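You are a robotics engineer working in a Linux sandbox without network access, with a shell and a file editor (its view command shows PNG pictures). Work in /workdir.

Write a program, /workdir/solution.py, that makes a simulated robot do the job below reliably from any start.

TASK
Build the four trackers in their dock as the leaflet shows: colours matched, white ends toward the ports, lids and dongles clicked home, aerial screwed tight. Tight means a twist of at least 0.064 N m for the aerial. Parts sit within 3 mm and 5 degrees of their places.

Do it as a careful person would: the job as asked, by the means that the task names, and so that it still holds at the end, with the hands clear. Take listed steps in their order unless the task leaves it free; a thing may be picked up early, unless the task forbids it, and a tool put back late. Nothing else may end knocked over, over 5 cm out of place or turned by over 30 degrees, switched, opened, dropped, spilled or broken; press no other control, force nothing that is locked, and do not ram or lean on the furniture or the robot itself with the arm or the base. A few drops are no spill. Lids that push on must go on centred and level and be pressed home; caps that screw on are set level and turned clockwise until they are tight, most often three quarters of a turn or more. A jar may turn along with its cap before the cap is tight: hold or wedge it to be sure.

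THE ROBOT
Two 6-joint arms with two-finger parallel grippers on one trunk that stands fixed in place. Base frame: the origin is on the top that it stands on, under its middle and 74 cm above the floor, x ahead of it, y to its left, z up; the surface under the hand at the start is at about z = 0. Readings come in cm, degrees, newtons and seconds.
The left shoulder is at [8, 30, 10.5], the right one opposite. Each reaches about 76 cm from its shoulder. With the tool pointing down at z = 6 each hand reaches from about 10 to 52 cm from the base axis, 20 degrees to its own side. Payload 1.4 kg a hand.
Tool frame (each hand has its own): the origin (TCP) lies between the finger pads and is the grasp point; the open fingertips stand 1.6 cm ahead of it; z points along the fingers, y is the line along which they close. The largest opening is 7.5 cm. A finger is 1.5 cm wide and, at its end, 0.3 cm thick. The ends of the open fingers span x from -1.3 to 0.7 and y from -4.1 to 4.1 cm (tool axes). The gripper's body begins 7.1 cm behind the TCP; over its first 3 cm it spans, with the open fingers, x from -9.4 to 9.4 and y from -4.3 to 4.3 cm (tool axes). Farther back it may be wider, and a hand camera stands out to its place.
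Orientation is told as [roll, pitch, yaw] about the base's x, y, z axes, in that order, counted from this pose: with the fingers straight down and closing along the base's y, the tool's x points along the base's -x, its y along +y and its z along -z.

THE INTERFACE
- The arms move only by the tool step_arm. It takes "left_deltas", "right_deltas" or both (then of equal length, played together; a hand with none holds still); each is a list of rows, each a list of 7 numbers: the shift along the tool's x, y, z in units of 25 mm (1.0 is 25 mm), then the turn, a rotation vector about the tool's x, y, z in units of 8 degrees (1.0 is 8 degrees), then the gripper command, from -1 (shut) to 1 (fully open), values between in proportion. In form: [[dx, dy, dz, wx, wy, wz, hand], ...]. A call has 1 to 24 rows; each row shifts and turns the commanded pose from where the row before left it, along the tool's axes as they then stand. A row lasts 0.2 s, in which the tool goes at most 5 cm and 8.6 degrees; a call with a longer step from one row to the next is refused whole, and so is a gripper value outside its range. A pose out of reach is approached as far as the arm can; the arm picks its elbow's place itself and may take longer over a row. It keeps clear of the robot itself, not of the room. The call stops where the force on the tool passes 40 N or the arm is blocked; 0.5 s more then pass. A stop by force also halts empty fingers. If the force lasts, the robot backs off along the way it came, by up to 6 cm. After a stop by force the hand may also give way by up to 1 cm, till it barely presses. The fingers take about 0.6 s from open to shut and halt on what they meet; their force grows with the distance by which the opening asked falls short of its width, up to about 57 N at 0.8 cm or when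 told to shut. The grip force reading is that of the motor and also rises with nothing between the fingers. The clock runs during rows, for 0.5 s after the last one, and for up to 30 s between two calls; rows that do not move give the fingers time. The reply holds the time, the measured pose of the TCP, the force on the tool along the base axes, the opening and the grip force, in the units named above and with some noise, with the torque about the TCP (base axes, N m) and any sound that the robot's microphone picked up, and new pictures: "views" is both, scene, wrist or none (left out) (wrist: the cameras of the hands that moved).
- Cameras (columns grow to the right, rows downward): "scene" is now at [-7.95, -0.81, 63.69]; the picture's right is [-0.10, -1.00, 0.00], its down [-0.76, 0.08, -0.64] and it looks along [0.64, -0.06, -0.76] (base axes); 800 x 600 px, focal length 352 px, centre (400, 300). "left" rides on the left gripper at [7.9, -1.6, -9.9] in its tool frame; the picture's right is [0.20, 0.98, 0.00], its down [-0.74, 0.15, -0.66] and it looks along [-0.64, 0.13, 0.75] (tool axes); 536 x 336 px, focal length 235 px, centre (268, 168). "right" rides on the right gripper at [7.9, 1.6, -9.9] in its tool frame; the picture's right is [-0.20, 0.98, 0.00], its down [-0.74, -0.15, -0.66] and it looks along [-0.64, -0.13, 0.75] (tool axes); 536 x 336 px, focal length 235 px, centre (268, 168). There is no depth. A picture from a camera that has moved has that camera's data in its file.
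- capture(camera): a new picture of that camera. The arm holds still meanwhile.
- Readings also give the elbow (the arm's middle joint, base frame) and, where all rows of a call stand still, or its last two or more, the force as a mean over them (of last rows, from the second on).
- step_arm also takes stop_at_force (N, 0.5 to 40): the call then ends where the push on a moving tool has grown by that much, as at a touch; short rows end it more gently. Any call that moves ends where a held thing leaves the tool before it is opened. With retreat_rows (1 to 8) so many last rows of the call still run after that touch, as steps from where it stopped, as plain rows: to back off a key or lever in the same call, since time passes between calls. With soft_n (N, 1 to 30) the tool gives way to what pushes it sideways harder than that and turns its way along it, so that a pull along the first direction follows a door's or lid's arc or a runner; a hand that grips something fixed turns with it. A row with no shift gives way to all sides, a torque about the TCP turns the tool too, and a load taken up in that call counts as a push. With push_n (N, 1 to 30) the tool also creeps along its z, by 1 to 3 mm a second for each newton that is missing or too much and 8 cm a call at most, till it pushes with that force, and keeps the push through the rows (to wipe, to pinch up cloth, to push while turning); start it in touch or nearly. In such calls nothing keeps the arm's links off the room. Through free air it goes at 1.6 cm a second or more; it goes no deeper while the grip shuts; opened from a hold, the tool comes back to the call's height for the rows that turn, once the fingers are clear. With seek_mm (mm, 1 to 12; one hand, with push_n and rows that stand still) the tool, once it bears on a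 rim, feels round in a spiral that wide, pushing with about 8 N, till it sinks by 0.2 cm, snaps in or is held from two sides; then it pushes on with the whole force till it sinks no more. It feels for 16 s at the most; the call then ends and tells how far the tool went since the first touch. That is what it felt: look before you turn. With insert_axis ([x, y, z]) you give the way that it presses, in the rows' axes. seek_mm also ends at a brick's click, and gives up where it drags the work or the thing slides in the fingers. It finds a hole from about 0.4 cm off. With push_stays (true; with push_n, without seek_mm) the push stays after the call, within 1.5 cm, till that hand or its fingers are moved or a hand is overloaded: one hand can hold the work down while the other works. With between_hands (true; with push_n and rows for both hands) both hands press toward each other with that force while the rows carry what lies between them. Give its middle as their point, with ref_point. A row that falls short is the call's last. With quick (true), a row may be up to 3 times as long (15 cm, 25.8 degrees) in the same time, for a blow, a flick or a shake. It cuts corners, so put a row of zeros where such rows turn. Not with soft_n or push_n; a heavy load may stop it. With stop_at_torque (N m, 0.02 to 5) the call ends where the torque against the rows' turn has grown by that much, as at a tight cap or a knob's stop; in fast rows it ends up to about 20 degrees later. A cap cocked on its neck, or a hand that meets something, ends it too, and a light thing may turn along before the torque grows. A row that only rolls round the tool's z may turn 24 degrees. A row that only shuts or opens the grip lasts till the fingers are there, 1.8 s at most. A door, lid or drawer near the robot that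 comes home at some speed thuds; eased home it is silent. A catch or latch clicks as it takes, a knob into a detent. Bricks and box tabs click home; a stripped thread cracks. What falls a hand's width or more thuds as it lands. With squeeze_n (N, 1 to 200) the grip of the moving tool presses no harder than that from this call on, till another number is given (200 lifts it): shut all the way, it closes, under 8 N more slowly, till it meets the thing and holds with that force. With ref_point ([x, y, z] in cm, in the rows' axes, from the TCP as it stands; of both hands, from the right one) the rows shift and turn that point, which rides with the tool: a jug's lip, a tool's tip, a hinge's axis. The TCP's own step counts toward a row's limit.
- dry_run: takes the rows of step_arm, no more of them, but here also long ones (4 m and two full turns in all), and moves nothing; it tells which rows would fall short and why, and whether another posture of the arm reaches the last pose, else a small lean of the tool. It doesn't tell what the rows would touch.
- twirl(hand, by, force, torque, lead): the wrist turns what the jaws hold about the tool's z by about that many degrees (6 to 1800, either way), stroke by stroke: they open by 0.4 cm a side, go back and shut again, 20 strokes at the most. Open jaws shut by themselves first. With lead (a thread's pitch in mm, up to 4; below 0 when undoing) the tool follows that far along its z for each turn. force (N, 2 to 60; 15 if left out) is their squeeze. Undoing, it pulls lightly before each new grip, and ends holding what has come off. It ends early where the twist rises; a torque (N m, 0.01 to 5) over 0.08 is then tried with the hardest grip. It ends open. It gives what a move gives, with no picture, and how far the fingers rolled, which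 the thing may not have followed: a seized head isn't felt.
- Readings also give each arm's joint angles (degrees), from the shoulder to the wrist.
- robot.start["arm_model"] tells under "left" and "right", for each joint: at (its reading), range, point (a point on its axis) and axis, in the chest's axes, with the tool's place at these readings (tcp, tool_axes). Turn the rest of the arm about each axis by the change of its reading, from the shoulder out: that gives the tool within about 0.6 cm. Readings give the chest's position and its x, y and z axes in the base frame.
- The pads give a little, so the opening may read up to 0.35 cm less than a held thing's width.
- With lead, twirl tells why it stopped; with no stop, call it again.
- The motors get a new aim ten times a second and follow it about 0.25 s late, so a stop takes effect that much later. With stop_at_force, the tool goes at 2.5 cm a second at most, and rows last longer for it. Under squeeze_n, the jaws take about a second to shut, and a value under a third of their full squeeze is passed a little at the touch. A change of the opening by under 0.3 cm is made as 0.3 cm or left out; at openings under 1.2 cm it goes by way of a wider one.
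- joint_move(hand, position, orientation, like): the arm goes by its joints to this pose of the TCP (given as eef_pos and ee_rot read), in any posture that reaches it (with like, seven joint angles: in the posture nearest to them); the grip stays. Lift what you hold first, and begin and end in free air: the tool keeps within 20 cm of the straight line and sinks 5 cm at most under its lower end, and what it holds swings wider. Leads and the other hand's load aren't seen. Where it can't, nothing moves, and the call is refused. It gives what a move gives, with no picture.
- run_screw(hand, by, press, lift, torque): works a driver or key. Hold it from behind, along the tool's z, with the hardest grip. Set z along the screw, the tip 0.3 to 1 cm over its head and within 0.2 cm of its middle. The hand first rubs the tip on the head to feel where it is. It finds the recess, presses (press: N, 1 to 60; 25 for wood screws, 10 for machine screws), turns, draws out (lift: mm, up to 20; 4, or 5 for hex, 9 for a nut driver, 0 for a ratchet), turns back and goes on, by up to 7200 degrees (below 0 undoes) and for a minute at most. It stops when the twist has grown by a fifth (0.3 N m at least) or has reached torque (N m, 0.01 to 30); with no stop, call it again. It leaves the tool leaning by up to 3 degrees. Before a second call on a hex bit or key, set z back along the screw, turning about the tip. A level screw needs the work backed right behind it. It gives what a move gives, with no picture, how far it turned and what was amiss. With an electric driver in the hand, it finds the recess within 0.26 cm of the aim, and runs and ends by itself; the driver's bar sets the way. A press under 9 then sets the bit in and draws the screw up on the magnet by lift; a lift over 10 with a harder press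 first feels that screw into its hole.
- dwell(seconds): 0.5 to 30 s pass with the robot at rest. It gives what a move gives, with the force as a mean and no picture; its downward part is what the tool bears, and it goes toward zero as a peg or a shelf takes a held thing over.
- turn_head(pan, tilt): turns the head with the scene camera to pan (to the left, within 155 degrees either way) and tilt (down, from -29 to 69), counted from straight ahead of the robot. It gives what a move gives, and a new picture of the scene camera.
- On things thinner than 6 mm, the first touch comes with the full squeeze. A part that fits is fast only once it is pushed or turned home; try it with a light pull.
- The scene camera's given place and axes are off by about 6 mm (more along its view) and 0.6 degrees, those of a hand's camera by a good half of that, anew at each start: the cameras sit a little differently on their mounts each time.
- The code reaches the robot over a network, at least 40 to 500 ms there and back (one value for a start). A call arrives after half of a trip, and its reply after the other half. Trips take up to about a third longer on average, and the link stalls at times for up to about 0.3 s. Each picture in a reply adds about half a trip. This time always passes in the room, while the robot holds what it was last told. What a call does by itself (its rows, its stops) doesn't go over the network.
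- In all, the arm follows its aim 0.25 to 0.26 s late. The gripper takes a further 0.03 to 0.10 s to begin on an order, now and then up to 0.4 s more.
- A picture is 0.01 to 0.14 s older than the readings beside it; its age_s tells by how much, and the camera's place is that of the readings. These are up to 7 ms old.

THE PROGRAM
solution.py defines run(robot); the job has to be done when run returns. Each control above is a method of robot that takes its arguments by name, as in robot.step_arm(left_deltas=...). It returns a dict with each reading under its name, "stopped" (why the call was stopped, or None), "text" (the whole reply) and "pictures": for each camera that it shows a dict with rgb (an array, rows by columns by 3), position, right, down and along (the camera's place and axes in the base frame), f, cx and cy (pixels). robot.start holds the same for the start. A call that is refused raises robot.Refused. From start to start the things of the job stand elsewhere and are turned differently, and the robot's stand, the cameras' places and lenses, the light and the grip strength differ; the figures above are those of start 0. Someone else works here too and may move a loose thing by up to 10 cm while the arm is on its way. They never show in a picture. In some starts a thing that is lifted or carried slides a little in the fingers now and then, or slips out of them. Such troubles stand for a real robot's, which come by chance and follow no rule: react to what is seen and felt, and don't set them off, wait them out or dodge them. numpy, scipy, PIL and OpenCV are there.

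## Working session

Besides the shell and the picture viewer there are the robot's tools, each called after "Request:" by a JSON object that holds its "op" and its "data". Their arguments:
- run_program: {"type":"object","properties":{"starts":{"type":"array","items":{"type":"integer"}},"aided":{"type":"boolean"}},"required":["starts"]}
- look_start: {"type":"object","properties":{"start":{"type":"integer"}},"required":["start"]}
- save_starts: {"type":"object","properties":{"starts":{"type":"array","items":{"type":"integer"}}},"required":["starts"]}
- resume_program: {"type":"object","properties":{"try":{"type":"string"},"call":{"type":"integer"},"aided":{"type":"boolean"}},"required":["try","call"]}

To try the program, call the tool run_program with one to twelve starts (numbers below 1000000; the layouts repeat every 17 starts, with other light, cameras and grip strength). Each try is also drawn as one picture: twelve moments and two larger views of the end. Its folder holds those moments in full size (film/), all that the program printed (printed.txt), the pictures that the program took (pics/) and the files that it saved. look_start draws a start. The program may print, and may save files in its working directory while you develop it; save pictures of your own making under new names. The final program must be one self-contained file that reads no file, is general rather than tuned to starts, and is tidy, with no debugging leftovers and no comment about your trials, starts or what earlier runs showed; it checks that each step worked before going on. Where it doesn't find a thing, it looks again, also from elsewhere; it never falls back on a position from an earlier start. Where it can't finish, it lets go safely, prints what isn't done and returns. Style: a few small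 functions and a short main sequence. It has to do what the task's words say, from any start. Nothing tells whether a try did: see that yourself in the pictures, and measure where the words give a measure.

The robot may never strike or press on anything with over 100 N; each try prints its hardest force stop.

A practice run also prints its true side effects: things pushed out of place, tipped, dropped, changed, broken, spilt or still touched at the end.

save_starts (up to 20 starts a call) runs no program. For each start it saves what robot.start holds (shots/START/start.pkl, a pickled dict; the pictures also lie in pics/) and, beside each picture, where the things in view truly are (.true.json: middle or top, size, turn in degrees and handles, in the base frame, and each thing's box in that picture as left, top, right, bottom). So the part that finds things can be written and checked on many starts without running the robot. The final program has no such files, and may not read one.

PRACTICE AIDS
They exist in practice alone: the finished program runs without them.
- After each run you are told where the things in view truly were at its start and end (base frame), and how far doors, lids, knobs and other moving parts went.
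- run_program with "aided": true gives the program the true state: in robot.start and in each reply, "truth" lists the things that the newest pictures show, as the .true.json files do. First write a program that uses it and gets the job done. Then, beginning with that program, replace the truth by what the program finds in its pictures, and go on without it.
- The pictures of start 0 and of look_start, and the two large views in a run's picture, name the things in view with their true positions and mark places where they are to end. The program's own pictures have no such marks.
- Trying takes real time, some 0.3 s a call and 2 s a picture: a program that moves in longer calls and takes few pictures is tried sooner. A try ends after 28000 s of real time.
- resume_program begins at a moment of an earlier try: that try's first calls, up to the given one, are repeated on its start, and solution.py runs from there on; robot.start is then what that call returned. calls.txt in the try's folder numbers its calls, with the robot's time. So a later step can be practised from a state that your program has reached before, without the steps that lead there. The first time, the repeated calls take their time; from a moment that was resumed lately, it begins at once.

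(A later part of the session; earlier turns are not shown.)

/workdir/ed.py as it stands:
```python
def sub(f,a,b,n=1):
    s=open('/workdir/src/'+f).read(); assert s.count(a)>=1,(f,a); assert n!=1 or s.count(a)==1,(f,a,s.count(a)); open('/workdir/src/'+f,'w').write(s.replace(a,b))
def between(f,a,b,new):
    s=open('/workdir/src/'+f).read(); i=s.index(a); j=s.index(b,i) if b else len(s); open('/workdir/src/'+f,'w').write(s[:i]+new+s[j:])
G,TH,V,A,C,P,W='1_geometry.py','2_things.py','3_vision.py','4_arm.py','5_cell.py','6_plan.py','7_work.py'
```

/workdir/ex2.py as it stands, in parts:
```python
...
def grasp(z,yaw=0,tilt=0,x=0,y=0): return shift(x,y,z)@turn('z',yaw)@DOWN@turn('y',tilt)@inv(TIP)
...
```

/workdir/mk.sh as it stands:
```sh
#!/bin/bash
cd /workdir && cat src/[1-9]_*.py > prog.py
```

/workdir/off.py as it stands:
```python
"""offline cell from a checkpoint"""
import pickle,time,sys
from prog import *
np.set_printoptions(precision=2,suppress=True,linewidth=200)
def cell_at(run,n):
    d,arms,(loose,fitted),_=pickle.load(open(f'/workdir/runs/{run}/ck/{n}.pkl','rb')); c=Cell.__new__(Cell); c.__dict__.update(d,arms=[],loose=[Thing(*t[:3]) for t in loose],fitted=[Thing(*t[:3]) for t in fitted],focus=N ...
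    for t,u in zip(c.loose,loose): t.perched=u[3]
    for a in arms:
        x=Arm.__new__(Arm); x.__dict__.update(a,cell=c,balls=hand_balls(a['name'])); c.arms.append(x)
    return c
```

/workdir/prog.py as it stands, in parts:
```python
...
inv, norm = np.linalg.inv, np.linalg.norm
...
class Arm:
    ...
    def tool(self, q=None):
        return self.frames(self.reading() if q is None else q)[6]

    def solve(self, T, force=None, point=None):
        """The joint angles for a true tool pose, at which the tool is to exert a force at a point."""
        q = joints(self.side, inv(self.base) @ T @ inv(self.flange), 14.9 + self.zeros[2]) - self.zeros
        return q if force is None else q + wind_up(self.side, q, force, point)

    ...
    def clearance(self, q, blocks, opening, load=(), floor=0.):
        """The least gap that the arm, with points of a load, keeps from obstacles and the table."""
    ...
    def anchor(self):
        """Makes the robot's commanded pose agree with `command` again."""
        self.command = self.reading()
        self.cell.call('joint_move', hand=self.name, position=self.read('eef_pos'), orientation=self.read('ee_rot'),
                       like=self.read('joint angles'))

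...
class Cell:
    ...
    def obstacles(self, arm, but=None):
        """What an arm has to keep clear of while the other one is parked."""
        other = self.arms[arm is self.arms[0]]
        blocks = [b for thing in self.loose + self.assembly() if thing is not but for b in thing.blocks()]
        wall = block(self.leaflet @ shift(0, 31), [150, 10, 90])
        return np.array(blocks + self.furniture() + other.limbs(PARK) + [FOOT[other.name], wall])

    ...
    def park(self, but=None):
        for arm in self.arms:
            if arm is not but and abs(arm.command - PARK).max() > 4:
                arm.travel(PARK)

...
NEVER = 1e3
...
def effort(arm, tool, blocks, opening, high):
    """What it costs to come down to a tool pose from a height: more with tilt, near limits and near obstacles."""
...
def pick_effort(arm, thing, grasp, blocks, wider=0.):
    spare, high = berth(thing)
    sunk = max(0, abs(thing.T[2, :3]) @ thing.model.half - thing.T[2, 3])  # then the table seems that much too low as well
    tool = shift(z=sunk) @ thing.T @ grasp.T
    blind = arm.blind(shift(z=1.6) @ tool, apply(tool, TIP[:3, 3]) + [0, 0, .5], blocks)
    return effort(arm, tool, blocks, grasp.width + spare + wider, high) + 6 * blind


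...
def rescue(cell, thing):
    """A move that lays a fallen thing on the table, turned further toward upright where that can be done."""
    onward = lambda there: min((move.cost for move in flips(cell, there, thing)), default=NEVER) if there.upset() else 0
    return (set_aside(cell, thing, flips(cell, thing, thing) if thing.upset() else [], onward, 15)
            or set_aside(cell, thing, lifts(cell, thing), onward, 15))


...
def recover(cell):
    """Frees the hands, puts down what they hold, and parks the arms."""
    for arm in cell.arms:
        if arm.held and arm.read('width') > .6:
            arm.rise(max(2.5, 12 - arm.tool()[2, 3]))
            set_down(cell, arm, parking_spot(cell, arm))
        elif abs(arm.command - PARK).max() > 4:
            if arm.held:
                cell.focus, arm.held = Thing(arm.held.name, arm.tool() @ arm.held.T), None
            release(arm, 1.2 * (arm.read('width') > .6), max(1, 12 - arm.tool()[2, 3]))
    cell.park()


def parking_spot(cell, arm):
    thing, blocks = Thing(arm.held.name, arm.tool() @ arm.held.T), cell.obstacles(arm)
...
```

```bash
cd /workdir && export OMP_NUM_THREADS=1 && python3 - <<'E'
from ed import *
sub(P,"""    return effort(arm, tool, blocks, grasp.width + spare + wider, high) + 6 * blind
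""","""    cost = effort(arm, tool, blocks, grasp.width + spare + wider, high) + 6 * blind
    return cost + NEVER * (cost < NEVER and arm.clearance(arm.solve(tool), blocks, grasp.width) < 0)  # it would grip a neighbour too
""")
sub(W,"""max(1, 12 - arm.tool()[2, 3]))
    cell.park()
""","""max(1, 12 - arm.tool()[2, 3]))
    cell.park()
    for arm in cell.arms:
        arm.anchor()
""")
E
./mk.sh; cat > t56.py <<'E'
from off import *
c=cell_at('066_start257',699); c.setbacks=1
t=[u for u in c.loose if u.name==('dongle','green')][0]
print(inv(c.dock)@t.T, [(u.name,(inv(c.dock)@u.T)[:3,3]) for u in c.loose])
for k in range(3):
    x=time.time(); m=rescue(c,t)
    if not m: print('none'); continue
    a=m.arm; b=c.obstacles(a,but=t); q=a.solve(t.T@m.grasp.T)
    print('%.1fs'%(time.time()-x),a.name,m.grasp.yaw,m.grasp.tilt,'w %.1f cost %.1f'%(m.grasp.width,m.cost),[round(a.clearance(q,b,m.grasp.width+s),2) for s in (0,.6,1.2)])
E
python3 t56.py; cat tp3.py
```

```text
[[-0.    0.   -1.    3.84]
 [ 1.    0.   -0.    2.67]
 [-0.   -1.   -0.    0.66]
 [ 0.    0.    0.    1.  ]] [(('dongle', 'yellow'), array([ 24.7 , -29.83,  -1.86])), (('dongle', 'red'), array([36.95,  0.67, -1.81])), (('dongle', 'blue'), array([39.52, 11.48, -2.06])), (('rack', None), array([54.5 , -6.69, -2.13])), (('dongle', 'green'), array([3.84, 2.67, 0.66])), (('lid', None), array([ 96.96, -13.05,  -1.89]))]
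4.5s left 180 -38 w 4.8 cost 26.7 [np.float64(0.3), np.float64(0.34), np.float64(0.41)]
3.5s left 90 0 w 4.2 cost 17.7 [np.float64(0.23), np.float64(0.42), np.float64(0.45)]
4.2s left 180 -16 w 4.6 cost 22.3 [np.float64(0.36), np.float64(0.29), np.float64(0.09)]
from tp1 import *
import prog
class FCell(Cell):
    def __init__(c,s):
        c.dock,c.leaflet,out=layout(s); c.arms=[FArm(c,n) for n in SIDE]; c.loose=[Thing(n,T) for n,T in out]; c.fitted=[]; c.setbacks=0
def why(c,th,place,e,L):
    t=th[0]; print('  FAIL',t.name,t.T[:3,3].round(1),round(yaw_of(t.T)),e)
    if 'way' in str(e):
        tb=e.__traceback__
        while tb.tb_next: tb=tb.tb_next
        f=tb.tb_frame.f_locals; a=f['self']; print('   ',f['ends'].round(),[a.tool(q)[:3,3].round() for q in f['ends']],f['least'],a.held is not None, [round(slack(q)) for q in f['ends']]); return
    ends=endings(c,t,place); print('    ends',len(ends),[(m.arm.name[0],m.final.yaw,m.final.tilt,m.grasp.tilt,round(m.cost)) for m in ends[:5]])
    near=sorted((round(float(distances(t.T[None,:3,3],np.array(o.blocks())).min()),1),o.kind) for o in c.loose if o is not t)[:3]; print('    near',near,'leaf',apply(inv(c.leaflet),t.T[:3,3]).round(1),'dock',apply(inv(c.dock),t.T[:3,3]).round(1))
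    sp,high=berth(t)
    for a in c.arms:
        B=c.obstacles(a,t); o=[]
        for g in (upright_grasps(t) if t.T[2,2]>.7 else lying_grasps(t)):
            Q=[a.solve(shift(z=z)@t.T@g.T) for z in(0,.7,high/2,high)]
            if slack(Q[0])>-3: o.append('%d,%d:%.0f/%.0f/%.1f/%.1f'%(g.yaw,g.tilt,slack(Q[0]),slack(Q[3]),a.clearance(Q[0],B,g.width+sp),min(a.clearance(q,B,g.width+sp) for q in Q[1:])))
        if o: print('    ',a.name,*o[:26])
def sim(s,verbose=False):
    c=FCell(s); o=[]; t0=time.time(); hi=0
    def go(arm,h,T,op):
        nonlocal hi
        for a in c.arms:
            if a is not arm and abs(a.command-PARK).max()>1: a.route(PARK,a.opening,1.5); a.command=PARK.copy()
        q=arm.over(T,h); p=arm.route(q,op,1.5); arm.command=q; arm.opening=op; hi=max(hi,len(p)); return len(p)
    for kind in SEATS:
        cols=[None] if kind=='aerial' else sorted(BAYS,key=lambda k:norm(abs(apply(c.dock,[BAYS[k],4.4,0])[:2]-[6,0])-[0,30]))
        for col in cols:
            name=(kind,col if kind in('shell','dongle') else None); place=place_of(kind,col); txt=''
            try:
                for stage in range(4):
                    th=[t for t in c.loose if t.name==name]
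                    if not th: txt='absent'; break
                    m=plan(c,th,place); sp,high=berth(m.thing)
                    n1=go(m.arm,high,m.thing.T@m.grasp.T,m.grasp.width+sp); c.loose.remove(m.thing); m.arm.held=Thing(name,inv((m.final if m.aside else m.grasp).T)); m.arm.opening=m.grasp.width
                    if m.grasp.tilt!=m.final.tilt:
                        wall,poses=plan_swing(c,m,inv(m.grasp.T)); go(m.arm,3.5,shift(*1.5*wall[:3,1])@poses[0],m.grasp.width); m.arm.command=m.arm.over(poses[-1],3.5); m.arm.held=Thing(name,inv(m.final.T))
                    G=m.goal if m.aside else c.dock@m.goal
                    n2=go(m.arm,3.3,G@m.final.T,m.grasp.width); m.arm.held=None; m.arm.command=m.arm.over(G@m.final.T,high)
                    txt+="~"*bool(m.grasp.width>m.final.width+.01)
                    txt+='%s%d%s(%.0f)'%(m.arm.name[0].upper() if m.aside else m.arm.name[0],m.grasp.tilt,'>%d'%m.final.tilt if m.final.tilt!=m.grasp.tilt else '',m.cost)
                    if not m.aside and norm(m.goal[:3,3]-place[:3,3])<.1: c.fitted.append(Thing(name,place)); break
                    c.loose.append(Thing(name,G)); txt+='+'
            except Trouble as e:
                txt+='!!'+str(e)[:22]; 
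                if verbose: why(c,th,place,e,locals())
                for a in c.arms: a.held=None; a.command=PARK.copy()
            o.append(txt)
        o.append('|')
    print(s,'%.0fs'%(time.time()-t0),*o,flush=True)
if __name__=='__main__':
    for s in list(map(int,sys.argv[1:])) or range(17): sim(s,True)
```

```bash
cd /workdir && export OMP_NUM_THREADS=1; (python3 tp3.py 0 1 2 3 4 5 6 7 8 > v/p1.txt 2>&1 &  python3 tp3.py 9 10 11 12 13 14 15 16 > v/p2.txt 2>&1; wait); cut -c1-330 v/p1.txt v/p2.txt
```

```text
0 12s r0(0) | l0(3) l-16(2) r8(3) r-16(6) | r0(0) l-16(2) l-16(3) l16(7) | r0(0) r-16(2) r8(5) R31(12)+r0(0) | R-8(5)+r66>0(5) R0(6)+r66>0(5) r66>0(5) r66>0(5) |
1 16s r0(0) | l0(0) r0(0) l-8(1) l-16(2) | l0(0) l0(0) l-8(1) l-16(2) | r0(0) r0(0) r-8(1) r-38(14) | r66>0(5) r66>0(5) r66>0(5) R0(5)+r78>0(5) |
2 16s R0(0)+l0(0) | l0(0) l-8(1) l0(0) l0(0) | l0(0) l0(0) l0(0) l-24(7) | l0(0) l0(0) l-8(1) R0(0)+l0(0) | l66>0(5) L24(11)+l66>0(5) l57>-8(6) l78>-8(7) |
3 32s r-38(17) | r-24(9) L-38(19)+r0(0) r-16(2) r0(0) | r0(0) r0(0) r-8(2) L8(5)+l0(0) | r0(0) r0(0) r-8(1) r-16(3) | r66>0(5) ~R-38(26)+r66>0(5) r-90>0(7) r66>0(5) |
4 17s r8(2) | r-24(8) r0(0) l8(1) r16(8) | r-8(1) r-16(2) l-16(2) l0(4) | r0(0) r0(0) r0(0) r0(0) | R0(5)+r66>0(5) R16(11)+r78>0(5) r-78>0(6) r-78>-8(6) |
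5 14s r0(0) | L0(0)+r0(0) r0(0) L0(0)+r0(0) r-8(2) | r0(0) r-8(1) L0(0)+r0(0) l-16(2) | r0(0) r0(0) r0(0) r0(0) | r66>-16(6) r66>-16(6) absent R-24(13)+r66>-8(5) |
6 17s r-8(1) | r-16(2) L0(0)+r0(0) l16(4) r0(0) | r0(0) r0(0) r-8(1) l-16(2) | r0(0) r0(0) r0(0) r-8(1) | r-78>0(6) R-8(7)+r66>0(5) R0(5)+r66>0(5) r78>-8(9) |
7 18s r-24(9) | l-8(1) r8(5) r0(0) L8(1)+r0(0) | r0(0) r0(0) r8(1) r8(8) | r0(0) l0(0) r-8(1) r-16(3) | r-66>0(5) r78>0(6) R-31(18)+r78>0(6) r78>0(5) |
8 17s r0(0) | r-24(7) r0(0) L-24(6)+r0(0) l0(4) | r0(0) r-8(1) r16(3) l-24(6) | r0(0) r0(0) r0(0) r8(1) | R-8(5)+r66>0(5) r66>0(5) r-66>0(5) R-24(12)+r66>0(5) |
9 14s r0(0) | l0(1) l-8(1) L-31(15)+r0(0) l-24(8) | l0(0) l8(1) l-16(2) L0(0)+r0(0) | r0(0) r0(0) r0(1) r-8(1) | R0(5)+r66>0(5) r-90>0(7) r78>0(5) r66>-8(5) |
10 12s r-8(1) | r-16(2) L0(0)+r0(0) r0(0) r0(0) | r0(0) r-8(1) r-8(2) l-24(7) | r0(0) r0(0) r0(0) r0(0) | absent r-66>0(5) R-24(11)+r66>0(5) r66>-8(5) |
11 16s R0(0)+l0(0) | l0(0) l0(0) l-16(2) l0(0) | l0(0) l0(0) l0(0) l0(0) | l0(0) l8(3) R-31(10)+l0(0) R-8(1)+l0(0) | l66>0(6) l-78>0(5) l-90>0(7) l78>0(5) |
12 14s r0(0) | r0(0) r8(2) L0(0)+r0(0) L-16(3)+r0(0) | r0(0) r-16(2) r-24(8) L0(0)+r0(0) | r0(0) r0(0) r0(0) r-38(15) | r57>0(5) r-78>0(5) r66>0(5) r-90>0(7) |
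13 18s r0(0) | l0(3) r-8(1) l-8(3) r0(0) | r0(0) r0(0) r-8(2) l8(5) | r0(0) r0(0) r0(0) r-24(6) | r-66>0(11)+r16(29) R-8(6)+r66>0(5) r78>0(9) r66>0(5) |
14 11s r0(0) | r0(0) L0(1)+r-8(1) r0(0) l-16(2) | r0(0) r0(2) r-16(5) l-16(4) | r0(0) r0(0) r-24(6) r-24(6) | r-78>0(5) r-66>-16(6) r78>-16(6) r78>-16(6) |
15 13s r0(0) | r0(0) r0(0) r0(0) l-8(1) | r-8(1) r-16(3) r-16(3) l0(2) | r0(0) r0(0) r0(0) r-16(3) | r66>16(8) R-16(10)+r-66>0(5) r-66>0(8) r66>0(5) |
16 15s r0(1) | r0(0) r-8(1) r0(0) l-16(3) | r0(1) r8(2) r-24(6) l-8(4) | r0(0) r0(0) r0(0) r-38(14) | r66>0(5) r-66>0(5) r-90>0(7) R0(5)+r66>-8(5) |
```

```bash
cd /workdir && cat src/3_vision.py
```

```text
# ---------------------------------------------------------------- Fitting a model to a picture

def tone(rgb):
    """Colour with its brightness played down, so that shading counts for less than paint."""
    return rgb - .6 * rgb.mean(-1, keepdims=True)


def tint(rgb):
    """Colour as saturation plus a little log brightness; the table's is zero."""
    light = rgb.mean(-1, keepdims=True)
    return (rgb - light) / (light + .12) + .25 * np.log(light + .05)


def sample(image, uv):
    if not uv.size:
        return np.zeros(uv.shape[:-1] + image.shape[2:])
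    flat = uv.reshape(-1, uv.shape[-2], 2).astype(np.float32)
    return cv2.remap(image, flat, None, cv2.INTER_LINEAR).reshape(uv.shape[:-1] + image.shape[2:])


class Shot:
    """A picture, balanced on the table's colour, with its camera's pose and a mask of what the robot leaves free."""

    toned = staticmethod(tone)

    def __init__(self, picture, camera, hidden=()):
        self.camera, self.T = camera, camera()
        self.f, self.centre = picture['f'], np.array([picture['cx'], picture['cy']]) - .5
        rgb = picture['rgb'].astype(np.float32)
        self.free = np.zeros(rgb.shape[:2], np.float32)
        self.free[3:-3, 3:-3] = 1
        self.free = self.without(hidden)
        few = rgb[::4, ::4][self.free[::4, ::4] > 0]
        pale = few[few.min(1) >= min(.74, np.median(few.min(1) / (few.max(1) + 1))) * few.max(1)]
        self.rgb = rgb / np.median(pale[pale.sum(1) >= np.percentile(pale.sum(1), 55)], 0)
        self.tone = self.toned(self.rgb)

    def keyed(self, hue):
        """The same picture, toned so that the outline of one hue stands out over shadows."""
        chroma = lambda rgb: (rgb - rgb.mean(-1, keepdims=True)) / (rgb.mean(-1, keepdims=True) + .05)
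        key, shot = chroma(np.array(hue)), copy(self)
        shot.toned = lambda rgb: .4 * tone(rgb) + np.clip(chroma(rgb) @ key / (key @ key) - .1, 0, .5)[..., None] * unit(key)
        shot.tone = np.float32(shot.toned(self.rgb))
        return shot

    def pixels(self, points):
        p = apply(inv(self.T), points)
        return p[..., :2] / np.maximum(p[..., 2:], .5) * self.f + self.centre

    def rays(self, uv):
        return unit(np.c_[(uv - self.centre) / self.f, np.ones(len(uv))]) @ self.T[:3, :3].T

    def shows(self, points):
        """The share of these points that is in view."""
        return np.mean(sample(self.free, self.pixels(points)[None])[0] * (apply(inv(self.T), points)[:, 2] > 1))

    def without(self, bodies):
        """The free mask, less the hulls of these sets of points."""
        free = self.free.copy()
        for points in bodies:
            points = points[apply(inv(self.T), points)[:, 2] > .5]
            if len(points):
                hull = cv2.convexHull(self.pixels(points).round().astype(np.int32))
                cv2.fillConvexPoly(free, hull, 0)
                cv2.polylines(free, [hull], True, 0, 5)
        return free


def render(scene, eye, rays):
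    depth, colour = np.full(len(rays), 1e5), np.ones((len(rays), 3))
    for model, T in scene:
        d, c = model.cast(T, eye, rays)
        colour[d < depth], depth = c[d < depth], np.minimum(d, depth)
    return depth, colour


def expected_edges(shot, model, T, others):
    """The model's points that should show as edges, their normals in the picture, and the steps in tone there."""
    eye, points = shot.T[:3, 3], apply(T, model.points)
    uv = shot.pixels(points)
    keep = sample(shot.free, uv[None])[0] > .99
    uv, points = uv[keep], points[keep]
    across = unit(shot.pixels(points + .01 * model.tangents[keep] @ T[:3, :3].T) - uv)[:, ::-1] * [1, -1]
    offsets = np.array([-1.4, -.05, .05, 1.4])[:, None, None]
    depth, colour = render([(model, T), *others], eye, shot.rays((uv + offsets * across).reshape(-1, 2)))
    depth, colour = depth.reshape(4, len(uv)), shot.toned(colour).reshape(4, len(uv), 3)
    step = colour[2] - colour[1]
    size = norm(step, axis=1)
    good = ((abs(depth[1:3].min(0) - norm(points - eye, axis=1)) < .08) & (size > .19)
            & (norm(colour[3] - colour[0] - step, axis=1) < .3 * size))
    return points[good], across[good], step[good]


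def profiles(image, uv, across, offsets):
    """An image along lines across edges, averaged a little along the edges."""
    line = uv[:, None] + offsets[:, None] * across[:, None]
    return sum(sample(image, line + k * across[:, None, ::-1] * [1, -1]) for k in (-1, 0, 1)) / 3


def find_edges(shot, uv, across, step, reach):
    """Looks across each expected edge for its step; gives where that lies, and whether it was found."""
    s = np.arange(-reach - 1.25, reach + 1.26, .25)
    profile, line = profiles(shot.tone, uv, across, s), uv[:, None] + s[:, None] * across[:, None]
    change, s, size = profile[:, 8:] - profile[:, :-8], s[4:-4], norm(step, axis=1)
    rise = (change * unit(step)[:, None]).sum(2)
    merit = np.minimum(rise, size[:, None]) + .1 * rise - .5 * np.sqrt(np.maximum((change ** 2).sum(2) - rise ** 2, 0))
    peak = (rise[:, 1:-1] >= rise[:, 2:]) & (rise[:, 1:-1] > rise[:, :-2]) & (sample(shot.free, line)[:, 5:-5] > .99)
    k, i = np.arange(len(uv)), np.where(peak, merit[:, 1:-1] * (1 - .4 * (s[1:-1] / reach) ** 2), -1).argmax(1) + 1
    window = np.clip(i[:, None] + np.arange(-4, 5), 0, len(s) - 1)
    weight = np.maximum(rise[k[:, None], window] - .6 * rise[k, i][:, None], 1e-9)
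    offset = (weight * s[window]).sum(1) / weight.sum(1)
    return uv + offset[:, None] * across, peak[k, i - 1] & (merit[k, i] > .02 + .12 * size)


def doubt(*spread):
    """The covariance of a pose that may be off by so many cm along, and so many degrees about, its axes."""
    return np.diag(np.r_[spread[:3], np.radians(spread[3:])] ** 2)


def sweep(shot, edges, pivot, covariance):
    """Tries many random moves about a pivot, ever finer; gives the pivot's pose that meets the edges best."""
    points, across, step = (a[::1 + len(a) // 150] for a in edges)
    points, root, best = apply(inv(pivot), points), np.linalg.cholesky(covariance), np.zeros(6)
    for scale, gap, count in ((1.2, 3.5, 2000), (.35, 2.2, 700), (.12, 1.5, 300)):
        draws = np.vstack([best, best + scale * rng.normal(size=(count, 6))])
        moves = draws @ root.T
        moved = points @ Rotation.from_rotvec(moves[:, 3:]).as_matrix().transpose(0, 2, 1) + moves[:, None, :3]
        uv = shot.pixels(apply(pivot, moved))
        change = sample(shot.tone, uv + gap * across) - sample(shot.tone, uv - gap * across)
        merit = np.maximum(1 - norm(change - .85 * step, axis=2) / norm(step, axis=1), 0) * sample(shot.free, uv)
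        best = draws[(merit.mean(1) - .002 * (draws ** 2).sum(1)).argmax()]
    return pivot @ pose(root @ best)


def fit(shot, edges_at, T, covariance, pivot=None):
    """Fits a pose near T to the edges in a picture. The covariance is that of the pivot, a frame fixed to it.

    Gives the pose, the share of edges that agree, and the information about the pivot's pose.
    """
    prior = shift(*T[:3, 3]) if pivot is None else pivot
    pivot, offset, firmness = prior, inv(prior) @ T, inv(covariance)
    for reach in (0, 3.5, 2, 1.5):
        edges = edges_at(pivot @ offset)
        if len(edges[0]) < 6:
            return T, 0., np.zeros((6, 6))
        if not reach:
            pivot = sweep(shot, edges, pivot, covariance)
            continue
        points, across = apply(inv(pivot), edges[0]), edges[1]
        target, found = find_edges(shot, shot.pixels(edges[0]), across, edges[2], reach)
        for scale in np.geomspace(reach / 2, max(.4, reach / 6), 5):
            to_camera = inv(shot.T) @ pivot
            p = apply(to_camera, points)
            miss = ((shot.pixels(apply(pivot, points)) - target) * across).sum(1)
            pull = np.c_[across, -(across * p[:, :2]).sum(1) / p[:, 2]] * shot.f / p[:, 2:] @ to_camera[:3, :3]
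            J = np.c_[pull, np.cross(points, pull)]
            weight = found / (1 + (miss / scale) ** 2) ** 2 / (2 * scale) ** 2
            information = J.T * weight @ J
            gradient = J.T @ (weight * miss) + firmness @ vector(inv(prior) @ pivot)
            pivot = pivot @ pose(-np.linalg.solve(information + firmness, gradient))
    return pivot @ offset, np.sum(found & (abs(miss) < .8)) / max(len(miss), 14), information


def fit_model(shot, model, T, covariance, others=(), pivot=None):
    return fit(shot, lambda T: expected_edges(shot, model, T, others), T, covariance, pivot)


def resemblance(seen, colour, strictness=1):
    """From 1 down to 0. Pale colours are told by their tinge, since a shadow changes their brightness."""
    light = np.array([seen.mean(), colour.mean()]) + .1
    tinge = (np.array([seen, colour]) + .1) / light[:, None] - 1
    off = strictness * norm(tinge[0] - tinge[1]) / (.03 + .04 / light[1] + .4 * norm(tinge[1]))
    return 1 / (1 + off ** 2 + (np.log(light[0] / light[1]) / .6) ** 2)


def likeness(shot, model, T):
    """How well the colours of a model's upper faces agree with the picture; small marks count for more than their area."""
    above, eye = T[:3, 3] + [0, 0, 1000], shot.T[:3, 3]
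    rays = unit(grid(*[np.linspace(-1, 1, 41) * norm(model.half)] * 2, [-1000]))
    depth, colour = model.cast(T, above, rays)
    patches = np.float32(colour.sum(1) * (depth < 1e5)).reshape(41, 41)
    inner = (cv2.morphologyEx(patches, cv2.MORPH_GRADIENT, np.ones((3, 3))).ravel() == 0) & (depth < 1e5)
    inner &= (colour != PLUG[1]).any(1)
    points, colour = above + rays[inner] * depth[inner, None], colour[inner]
    uv = shot.pixels(points)[None]
    free = sample(shot.free, uv)[0] > .99
    shown = free & (abs(model.cast(T, eye, unit(points - eye))[0] - norm(points - eye, axis=1)) < .05)
    seen, patches = sample(shot.rgb, uv)[0], [shown & (colour == c).all(1) for c in np.unique(colour[shown], axis=0)]
    marks = [resemblance(np.median(seen[patch], 0), colour[patch][0]) for patch in patches]
    return np.average(marks, weights=np.sqrt(np.sum(patches, 1))) * min(1, .3 + free.mean()) if marks else 0.


def plug_shows(shot, model, T, others):
    """Above 0 if a dongle's plug, dull or glinting, has a sharp outline; below 0 if there is a soft shadow at most."""
    points, across, _ = expected_edges(shot, Model(model.half, Prism(*PLUG)), T, [(model, T), *others])
    plug = apply(inv(T), points)[:, 2] < -1.45
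    light = np.log(profiles(shot.rgb, shot.pixels(points[plug]), across[plug], np.arange(-5, 5.1, .5)).mean(2) + .07)
    sharpness = abs(light[:, 8:-4] - light[:, 4:-8] - (light[:, 12:] - light[:, :-12]) / 3).max(1)
    return (np.minimum(sharpness / .12, 1) - .5).sum() / max(plug.sum(), 6)


def merits(shot, name, poses, others=()):
    """How well each of several poses explains the patches of a picture in which they differ."""
    model, lying = MODELS[name], name[0] == 'dongle' and abs(poses[0][2, 2]) < .7
    corners = np.vstack([shot.pixels(apply(T, CORNERS * model.half)) for T in poses])
    uv = grid(*np.linspace(corners.min(0) - 5, corners.max(0) + 5, 60).T)
    uv, area = uv[sample(shot.free, uv[None])[0] > .99], np.prod(uv[61] - uv[0])
    seen, merit = sample(shot.rgb, uv[None])[0], np.array([16 * plug_shows(shot, model, T, others) if lying else 0. for T in poses])
    colours = np.stack([render([(model, T), *others], shot.T[:3, 3], shot.rays(uv))[1] for T in poses], 1)
    bare = (colours == 1).all((1, 2)) & (seen.min(1) > .75 * seen.max(1))
    table = np.median(seen[bare], 0) if bare.any() else 1
    for patch in np.unique(colours, axis=0):
        here = seen[(colours == patch).all((1, 2))]
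        typical = np.median(here, 0) / table
        marks = np.log([resemblance(typical, colour, 2.2) for colour in patch])
        marks -= 8 * np.minimum(norm(tint(typical) - tint(patch), axis=1), .6) ** 2
        merit += marks * len(here) / (len(here) + 40 / area)
    return merit


def recognise(shot, name, T, covariance, others=(), margin=.3):
    """Fits a thing near T, and turns it round if that explains the picture better by a margin."""
    model = MODELS[name]
    T, agreed, _ = fit_model(shot, model, T, covariance, others)
    poses = [T @ twin for twin in twins(name[0])]
    merit = merits(shot, name, poses, others) if agreed and len(poses) > 1 else [0]
    if max(merit) > merit[0] + margin:
        T, agreed, _ = fit_model(shot, model, poses[np.argmax(merit)], doubt(.15, .15, .12, .7, .7, 3), others)
    return Thing(name, T, np.sqrt(agreed) * likeness(shot, model, T))


def right_way_up(shot, model, T):
    """Only a part's top bears print: above 0 if the face in view agrees with that, below 0 if not, 0 if neither shows."""
    facing = unit(shot.T[:3, 3] - T[:3, 3]) @ T[:3, 2]
    points = apply(T, grid(np.linspace(-.9, .9, 19), np.linspace(-1.1, .5, 17), [np.sign(facing) * model.half[2]]))
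    contrast = np.log(sample(shot.rgb, shot.pixels(points)[None])[0].mean(1) + .1).std()
    return facing * (min(contrast, .24) - .12) * (abs(facing) > .35 and shot.shows(points) > .95)


def camera_mount(picture, name):
    """The hand camera's pose on the tool, from the outline of the open fingers."""
    shot = Shot(picture, shift)
    lines = [(1, 2, .1, .9, 8), (2, 3, .1, .55, 8), (4, 0, .3, .7, 3), (5, 4, .4, .94, 12), (0, 1, .5, .5, 1)]
    points, tangents = np.array([((FINGER[a] + t * (FINGER[b] - FINGER[a]) + [0, 3.75, 0]) * [1, s, 1],
                                  (FINGER[b] - FINGER[a]) * [s, 1, s])
                                 for s in (-1, 1) for a, b, *span in lines for t in np.linspace(*span)]).transpose(1, 0, 2)

    def edges_at(T):
        across = unit(shot.pixels(apply(T, points + .01 * tangents)) - shot.pixels(apply(T, points)))[:, ::-1] * [1, -1]
        return apply(T, points), across, np.full((len(points), 3), .25)
    T, quality, _ = fit(shot, edges_at, inv(MOUNT[name]), doubt(.2, .2, .45, .18, .18, .18), np.eye(4))
    return inv(T), quality


# ---------------------------------------------------------------- Finding things anywhere in a picture

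CELL = .2
PLAN = np.stack(np.meshgrid(np.arange(-26, 82, CELL), np.arange(-86, 86, CELL), [0.], indexing='ij'), -1)[:, :, 0]
PALETTE = {**HUES, 'wood': WOOD, 'dark': (.3, .3, .33), 'table': (1, 1, 1), 'shade': (.72, .72, .72), 'tan': (1, .88, .7)}
BARE = list(PALETTE).index('table')  # this colour and those after it are the table's


class PlanView:
    """A picture laid flat on a level plane, with each cell named after the nearest colour of the palette.

    Nothing counts behind the `hidden` bodies; around the `dull` ones, only the parts' hues do.
    """

    def __init__(self, shot, height, hidden=(), dull=(), region=True):
        self.shot, self.points = shot, PLAN + [0, 0, height]
        uv, ahead = shot.pixels(self.points), (self.points - shot.T[:3, 3]) @ shot.T[:3, 2] > 1
        self.free = (sample(shot.without(hidden), uv) > .99) & ahead & region
        self.tint, self.label = np.zeros(PLAN.shape, np.float32), np.full(PLAN.shape[:2], -1)
        self.tint[self.free] = seen = tint(sample(shot.rgb, uv)[self.free])
        shades = tint(np.array(list(PALETTE.values())))
        self.label[self.free] = ((shades ** 2).sum(1) - 2 * seen @ shades.T).argmin(1)
        self.free &= (sample(shot.without(dull), uv) > .99) | (self.label < len(HUES))
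        self.label[~self.free] = -1

    def blobs(self, colour, least, most):
        """The cells of each patch of a colour whose area lies between these bounds."""
        mask = cv2.morphologyEx(np.uint8(self.label == list(PALETTE).index(colour)), cv2.MORPH_OPEN, np.ones((2, 2)))
        _, index, stats, _ = cv2.connectedComponentsWithStats(cv2.morphologyEx(mask, cv2.MORPH_CLOSE, np.ones((3, 3))))
        return [np.argwhere(index[i:i + h, j:j + w] == n) + [i, j]
                for n, (j, i, w, h, area) in enumerate(stats) if n and least < area * CELL ** 2 < most]

    def draw(self, model, T, border=1):
        """How a model would show: the first cell of its window, which cells it covers, and their tints."""
        eye, corners = self.shot.T[:3, 3], apply(T, CORNERS * model.half)
        flat = eye + (corners - eye) * ((self.points[0, 0, 2] - eye[2]) / np.minimum(corners[:, 2:] - eye[2], -3))
        cells = np.clip((flat - PLAN[0, 0])[:, :2] / CELL, border, np.array(PLAN.shape[:2]) - border - 2).astype(int)
        first, last = cells.min(0) - border, cells.max(0) + border + 2
        points = self.points[first[0]:last[0], first[1]:last[1]]
        depth, colour = model.cast(T, eye, unit(points.reshape(-1, 3) - eye))
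        covered = (depth < 1e5).reshape(points.shape[:2])
        return first, covered, tint(colour * .9).reshape(points.shape) * covered[..., None]

    def window(self, first, size):
        return slice(first[0], first[0] + size[0]), slice(first[1], first[1] + size[1])

    def background(self, window):
        bare = self.tint[window][self.label[window] >= BARE]
        return np.median(bare, 0) if len(bare) else np.zeros(3)

    def match(self, model, T, cells):
        """Slides a model over a patch: gives how much of the picture it explains at best, and its pose there."""
        first, covered, tints = self.draw(model, T)
        play = np.maximum((np.ptp(cells, axis=0) - covered.shape) // 2, 0) + 9
        start = np.maximum(first - play, 0)
        window = self.window(start, covered.shape + 2 * play)
        picture = np.dstack([self.tint[window] - self.background(window), np.ones_like(self.free[window])])
        template = np.dstack([2 * tints, -(tints ** 2).sum(2)])
        gain = cv2.matchTemplate(np.float32(picture * self.free[window][..., None]), np.float32(template), cv2.TM_CCORR)
        best = np.unravel_index(gain.argmax(), gain.shape)
        return gain.max(), shift(*(start + best - first) * CELL) @ T

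    def erase(self, model, T):
        first, covered, _ = self.draw(model, T, 3)
        window, near = self.window(first, covered.shape), cv2.dilate(np.uint8(covered), np.ones((5, 5))) > 0
        self.free[window][near], self.label[window][near] = False, -1


def explain(view, cells, names, tumbled):
    """The thing, out of these, that explains a patch best."""
    eye, middle = view.shot.T[:3, 3], view.points[tuple(cells.T)].mean(0)
    found = []
    for name in names:
        for unusual, rest in enumerate(resting_poses(name)[:None if tumbled else 1 + (name[0] == 'dongle')]):
            place = eye + (middle - eye) * (rest[2, 3] - eye[2]) / (middle[2] - eye[2])
            yaws = range(0, {'rack': 360, 'aerial': 1 if rest[2, 2] > .9 else 360}.get(name[0], 180), 18)
            tries = [view.match(MODELS[name], shift(*place[:2]) @ turn('z', yaw) @ rest, cells) for yaw in yaws]
            found.append((*max(tries, key=lambda t: t[0]), name, unusual))
    best = max(gain for gain, *_ in found)
    things = [(recognise(view.shot, name, T, doubt(.25, .25, .12, .7, .7, 5)), unusual)
              for gain, T, name, unusual in found if gain > .85 * best]
    return max(things, key=lambda pair: pair[0].quality - .15 * bool(pair[1]), default=[None])[0]


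def find_things(view, known=(), tumbled=False):
    """The loose things on the table, other than the known ones."""
    for thing in known:
        view.erase(thing.model, thing.T)
    searches = [('wood', 12, 110, [('rack', None)])]
    searches += [(colour, 7, 60, [('shell', colour), ('dongle', colour)]) for colour in HUES]
    searches += [('dark', 4, 110, [('lid', None), ('battery', None), ('aerial', None)])] * 2
    searches += [(colour, 1.5, 14, [('dongle', colour)]) for colour in HUES]
    things, tried = [], set()
    for colour, least, most, names in searches:
        for cells in view.blobs(colour, least, most):
            if (key := (*cells[0], len(cells))) not in tried and view.free[tuple(cells.T)].mean() > .6:
                tried.add(key)
                thing = explain(view, cells, names, tumbled)
                if thing and thing.quality > .45:
                    things.append(thing)
                    view.erase(thing.model, thing.T)
    return things


def find_dock(shot):
    """Takes each coloured patch for one of the dock's marks, at every heading. Gives a pose and its merit."""
    view = PlanView(shot, DOCK_TOP)
    marks = {colour: [(x, -5.9), (x - 1.425, PORT_Y), (x + 1.425, PORT_Y)] for colour, x in BAYS.items()}
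    probes = [(p, HUES[colour]) for colour in BAYS for p in marks[colour] + [(BAYS[colour] + s, -5.9) for s in (-1.4, 1.4)]]
    probes += [(p, GREY) for p in product((-13.6, -7, 0, 7, 13.6), (-5.7, 2))]
    points, wanted = np.array([p for p, _ in probes]), tint(np.array([c for _, c in probes]))
    turns = np.array([turn('z', yaw)[:2, :2].T for yaw in np.arange(0, 360, 1.5)])
    best = np.eye(4), 0.
    for colour in BAYS:
        for cells, mark in product(view.blobs(colour, .6, 8), marks[colour]):
            middle = PLAN[tuple(cells.T)].mean(0)[:2]
            seen = sample(view.tint, (((points - mark) @ turns + middle - PLAN[0, 0, :2]) / CELL)[..., ::-1])
            merit = np.exp(-(norm(seen - wanted, axis=2) / .4) ** 2).mean(1)
            if merit.max() > best[1]:
                best = shift(*middle, DOCK_TOP) @ turn('z', 1.5 * merit.argmax()) @ shift(*-np.array(mark)), merit.max()
    return best


def find_leaflet(shot):
    """Searches for the leaflet's pattern of ink. Gives the pose of its foot (y points away) and its merit."""
    light = cv2.GaussianBlur(np.log(shot.rgb.mean(2) + .1), (0, 0), 2.5)
    points = apply(BOARD, np.pad(np.vstack([INK, PAPER]), ((0, 0), (0, 1))))
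    pattern = unit(np.r_[np.full(len(INK), -1 / len(INK)), np.full(len(PAPER), 1 / len(PAPER))])
    tries = grid(np.arange(14, 68, 1.5), np.arange(-48, 48, 1.5), np.arange(-156, -23, 4))
    for step in (.5, .15, 0):
        merit = np.zeros(len(tries))
        for yaw in np.unique(tries[:, 2]):
            these = tries[:, 2] == yaw
            uv = shot.pixels(apply(turn('z', yaw), points) + (tries[these] * [1, 1, 0])[:, None])
            seen, free = sample(light, uv), sample(shot.free, uv)
            seen = (seen - (seen * free).sum(1, keepdims=True) / (free.sum(1, keepdims=True) + 1e-6)) * free
            merit[these] = seen @ pattern / np.hypot(norm(seen, axis=1), .4)
        best = tries[merit.argmax()]
        tries = best + grid(*[range(-5, 6)] * 3) * [step, step, 2.5 * step]
    return shift(*best[:2]) @ turn('z', best[2]), merit.max()


# ---------------------------------------------------------------- Finding a fallen part, however it lies

FACES = np.array([np.eye(4), DOWN, *(turn(axis, angle) for axis in 'yx' for angle in (90, -90))])


def skin(model):
    """Points spread over a model's faces, the same with its hollows filled in, their outward areas and their tints."""
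    step, patches = np.sqrt(model.half @ np.roll(model.half, 1)) / 5, []
    filled = Model(model.half, *(prism for prism in model.prisms if prism.kind == 'solid'))
    for R in FACES:
        half = abs(R[:2, :3]) @ model.half
        counts = np.ceil(2 * half / step)
        rays = unit(grid(*[(2 * np.arange(n) + 1 - n) / n * h for n, h in zip(counts, half)], [-1000]))
        (depth, colour), (outer, _) = (body.cast(R, [0, 0, 1000], rays) for body in (model, filled))
        points = [apply(inv(R), [0, 0, 1000] + rays * d[:, None]) for d in (depth, outer)]
        areas = np.tile(R[2, :3] * np.prod(2 * half / counts), (len(rays), 1))
        patches.append(np.array([*points, areas, tint(.9 * colour)])[:, depth < 1e5])
    return np.hstack(patches)


class Evidence:
    """Tells how much of what a known scene leaves unexplained in a picture a part would explain."""

    def __init__(self, shot, scene, tints):
        self.shot, seen = shot, tint(shot.rgb[::2, ::2])
        depth, colour = render(scene, shot.T[:3, 3], shot.rays(2 * grid(*map(range, seen.shape[:2]))[:, ::-1]))
        misfit = lambda tints: np.minimum(norm(seen - tints, axis=2), .4) ** 2
        unexplained = misfit(tint(.9 * colour).reshape(seen.shape))
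        too_wide = cv2.morphologyEx(np.uint8(unexplained > .1), cv2.MORPH_OPEN, np.ones((55, 55)))  # the floor, for one
        tints, self.which = np.unique(tints, axis=0, return_inverse=True)
        self.gains = np.float32(np.hstack([(unexplained - misfit(t)) * shot.free[::2, ::2] * (1 - too_wide) for t in tints]))
        self.depth = np.float32(depth.reshape(seen.shape[:2]))

    def gain(self, points, areas):
        sights, uv = points - self.shot.T[:3, 3], self.shot.pixels(points) / 2
        distance, inside = norm(sights, axis=2), abs(2 * uv[..., 0] / self.depth.shape[1] - 1) < 1
        area = np.maximum(-(areas * sights).sum(2), 0) / distance * inside * (distance < sample(self.depth, uv) + .5)
        return (sample(self.gains, uv + np.outer(self.which, [self.depth.shape[1], 0])) * area).sum(1)


def search_pose(shots, scene, model, near):
    """Climbs by random steps, from many poses resting on the scene around a point, to the one that explains the pictures best."""
    points, outer, areas, tints = skin(model)
    views, rays = [Evidence(shot, scene, tints) for shot in shots], unit(grid(*[np.arange(-22, 22, .25)] * 2, [-1000]))
    relief = np.maximum(1000 + rays[:, 2] * render(scene, near + [0, 0, 1000], rays)[0], 0)
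    relief = cv2.erode(np.float32(relief).reshape(176, 176).T, np.ones((3, 3)))

    def merit(rotations, places):
        """A pose is lifted out of the scene; floating and leaning count against it, the more with nothing to lean on."""
        turned, hull, facing = (vectors @ rotations.transpose(0, 2, 1) for vectors in (points, outer, areas))
        ground = sample(relief, 4 * (1.3 * turned + (places - near + 22)[:, None])[..., :2]).max(1) < .1
        rest = (sample(relief, 4 * (turned + (places - near + 22)[:, None])[..., :2]) - turned[..., 2]).max(1)
        places[:, 2] = np.maximum(places[:, 2], rest)
        gain = sum(view.gain(hull + places[:, None], facing) for view in views)
        lean = np.minimum(np.arccos(abs(rotations[:, 2]).max(1).clip(0, 1)) / .1, 1)
        return gain * (1 - (.01 + .15 * ground) * lean - .04 * np.minimum(places[:, 2] - rest, 2))

    def yawed(faces):
        return Rotation.from_rotvec(np.outer(rng.uniform(0, 2 * np.pi, len(faces)), [0, 0, 1])).as_matrix() @ FACES[faces, :3, :3]

    places, chains = near + grid(*[np.arange(-15, 15.1, .5)] * 2, [0]), np.arange(120)
    places = places[np.argsort(-merit(yawed(rng.integers(0, 6, len(places))), places))[rng.integers(0, 40, len(chains))]]
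    rotations = yawed(chains % 6)
    for scale in np.geomspace(1, .04, 50):
        steps = scale * rng.normal(size=(len(chains), 12, 6)) * [.8, .8, .8, .3, .3, .5] * (np.arange(12) > 0)[:, None]
        steps[..., 3:5] *= (chains >= 36)[:, None, None]  # the first chains stay level
        turns = Rotation.from_rotvec(steps[..., 3:].reshape(-1, 3)).as_matrix().reshape(-1, 12, 3, 3)
        rotations, places = (turns @ rotations[:, None]).reshape(-1, 3, 3), (places[:, None] + steps[..., :3]).reshape(-1, 3)
        gains = merit(rotations, places).reshape(-1, 12)
        kept = np.argsort(-gains.max(1))[:int(20 + 200 * scale)]
        best = 12 * kept + gains[kept].argmax(1)
        rotations, places, chains = rotations[best], places[best], chains[kept]
    return frame(places[0], *rotations[0].T[1:]), gains.max() / len(shots) / np.prod(model.half) ** (2 / 3)


def fallen(shots, scene, name, near):
    """The part of this name that lies somewhere around a point on the table, if the pictures show it."""
    model = MODELS[name]
    T, merit = search_pose(shots, scene, model, near)
    poses = [T @ twin for twin in twins(name[0]) + [DOWN] * (name == AERIAL)]
    T = poses[sum(merits(shot, name, poses, scene) for shot in shots).argmax()]
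    if name[0] in PRINTED and sum(right_way_up(shot, model, T) for shot in shots) < 0:
        T = T @ DOWN
    if name == AERIAL and T[2, 2] < .7:
        T = frame(T[:3, 3], unit(np.cross([0, 0, 1], T[:3, 2])), T[:3, 2])
    thing, standing = Thing(name, T, .7), name[0] in SLIM and T[2, 2] > .98
    level = thing.levelled()
    lying = T @ inv(level)
    thing.perched = not standing and (lying[2, 2] < .99 or T[2, 3] > level[2, 3] + .4)
    if not thing.perched:
        thing.T = shift(*T[:2, 3], lying[2, 3] * standing) @ turn('z', yaw_of(lying)) @ level
    agreed = max(fit_model(shot, model, thing.T, doubt(.3, .3, .2, 2, 2, 3), scene)[1] for shot in shots)
    return thing if merit > .1 and agreed > .5 else None
```

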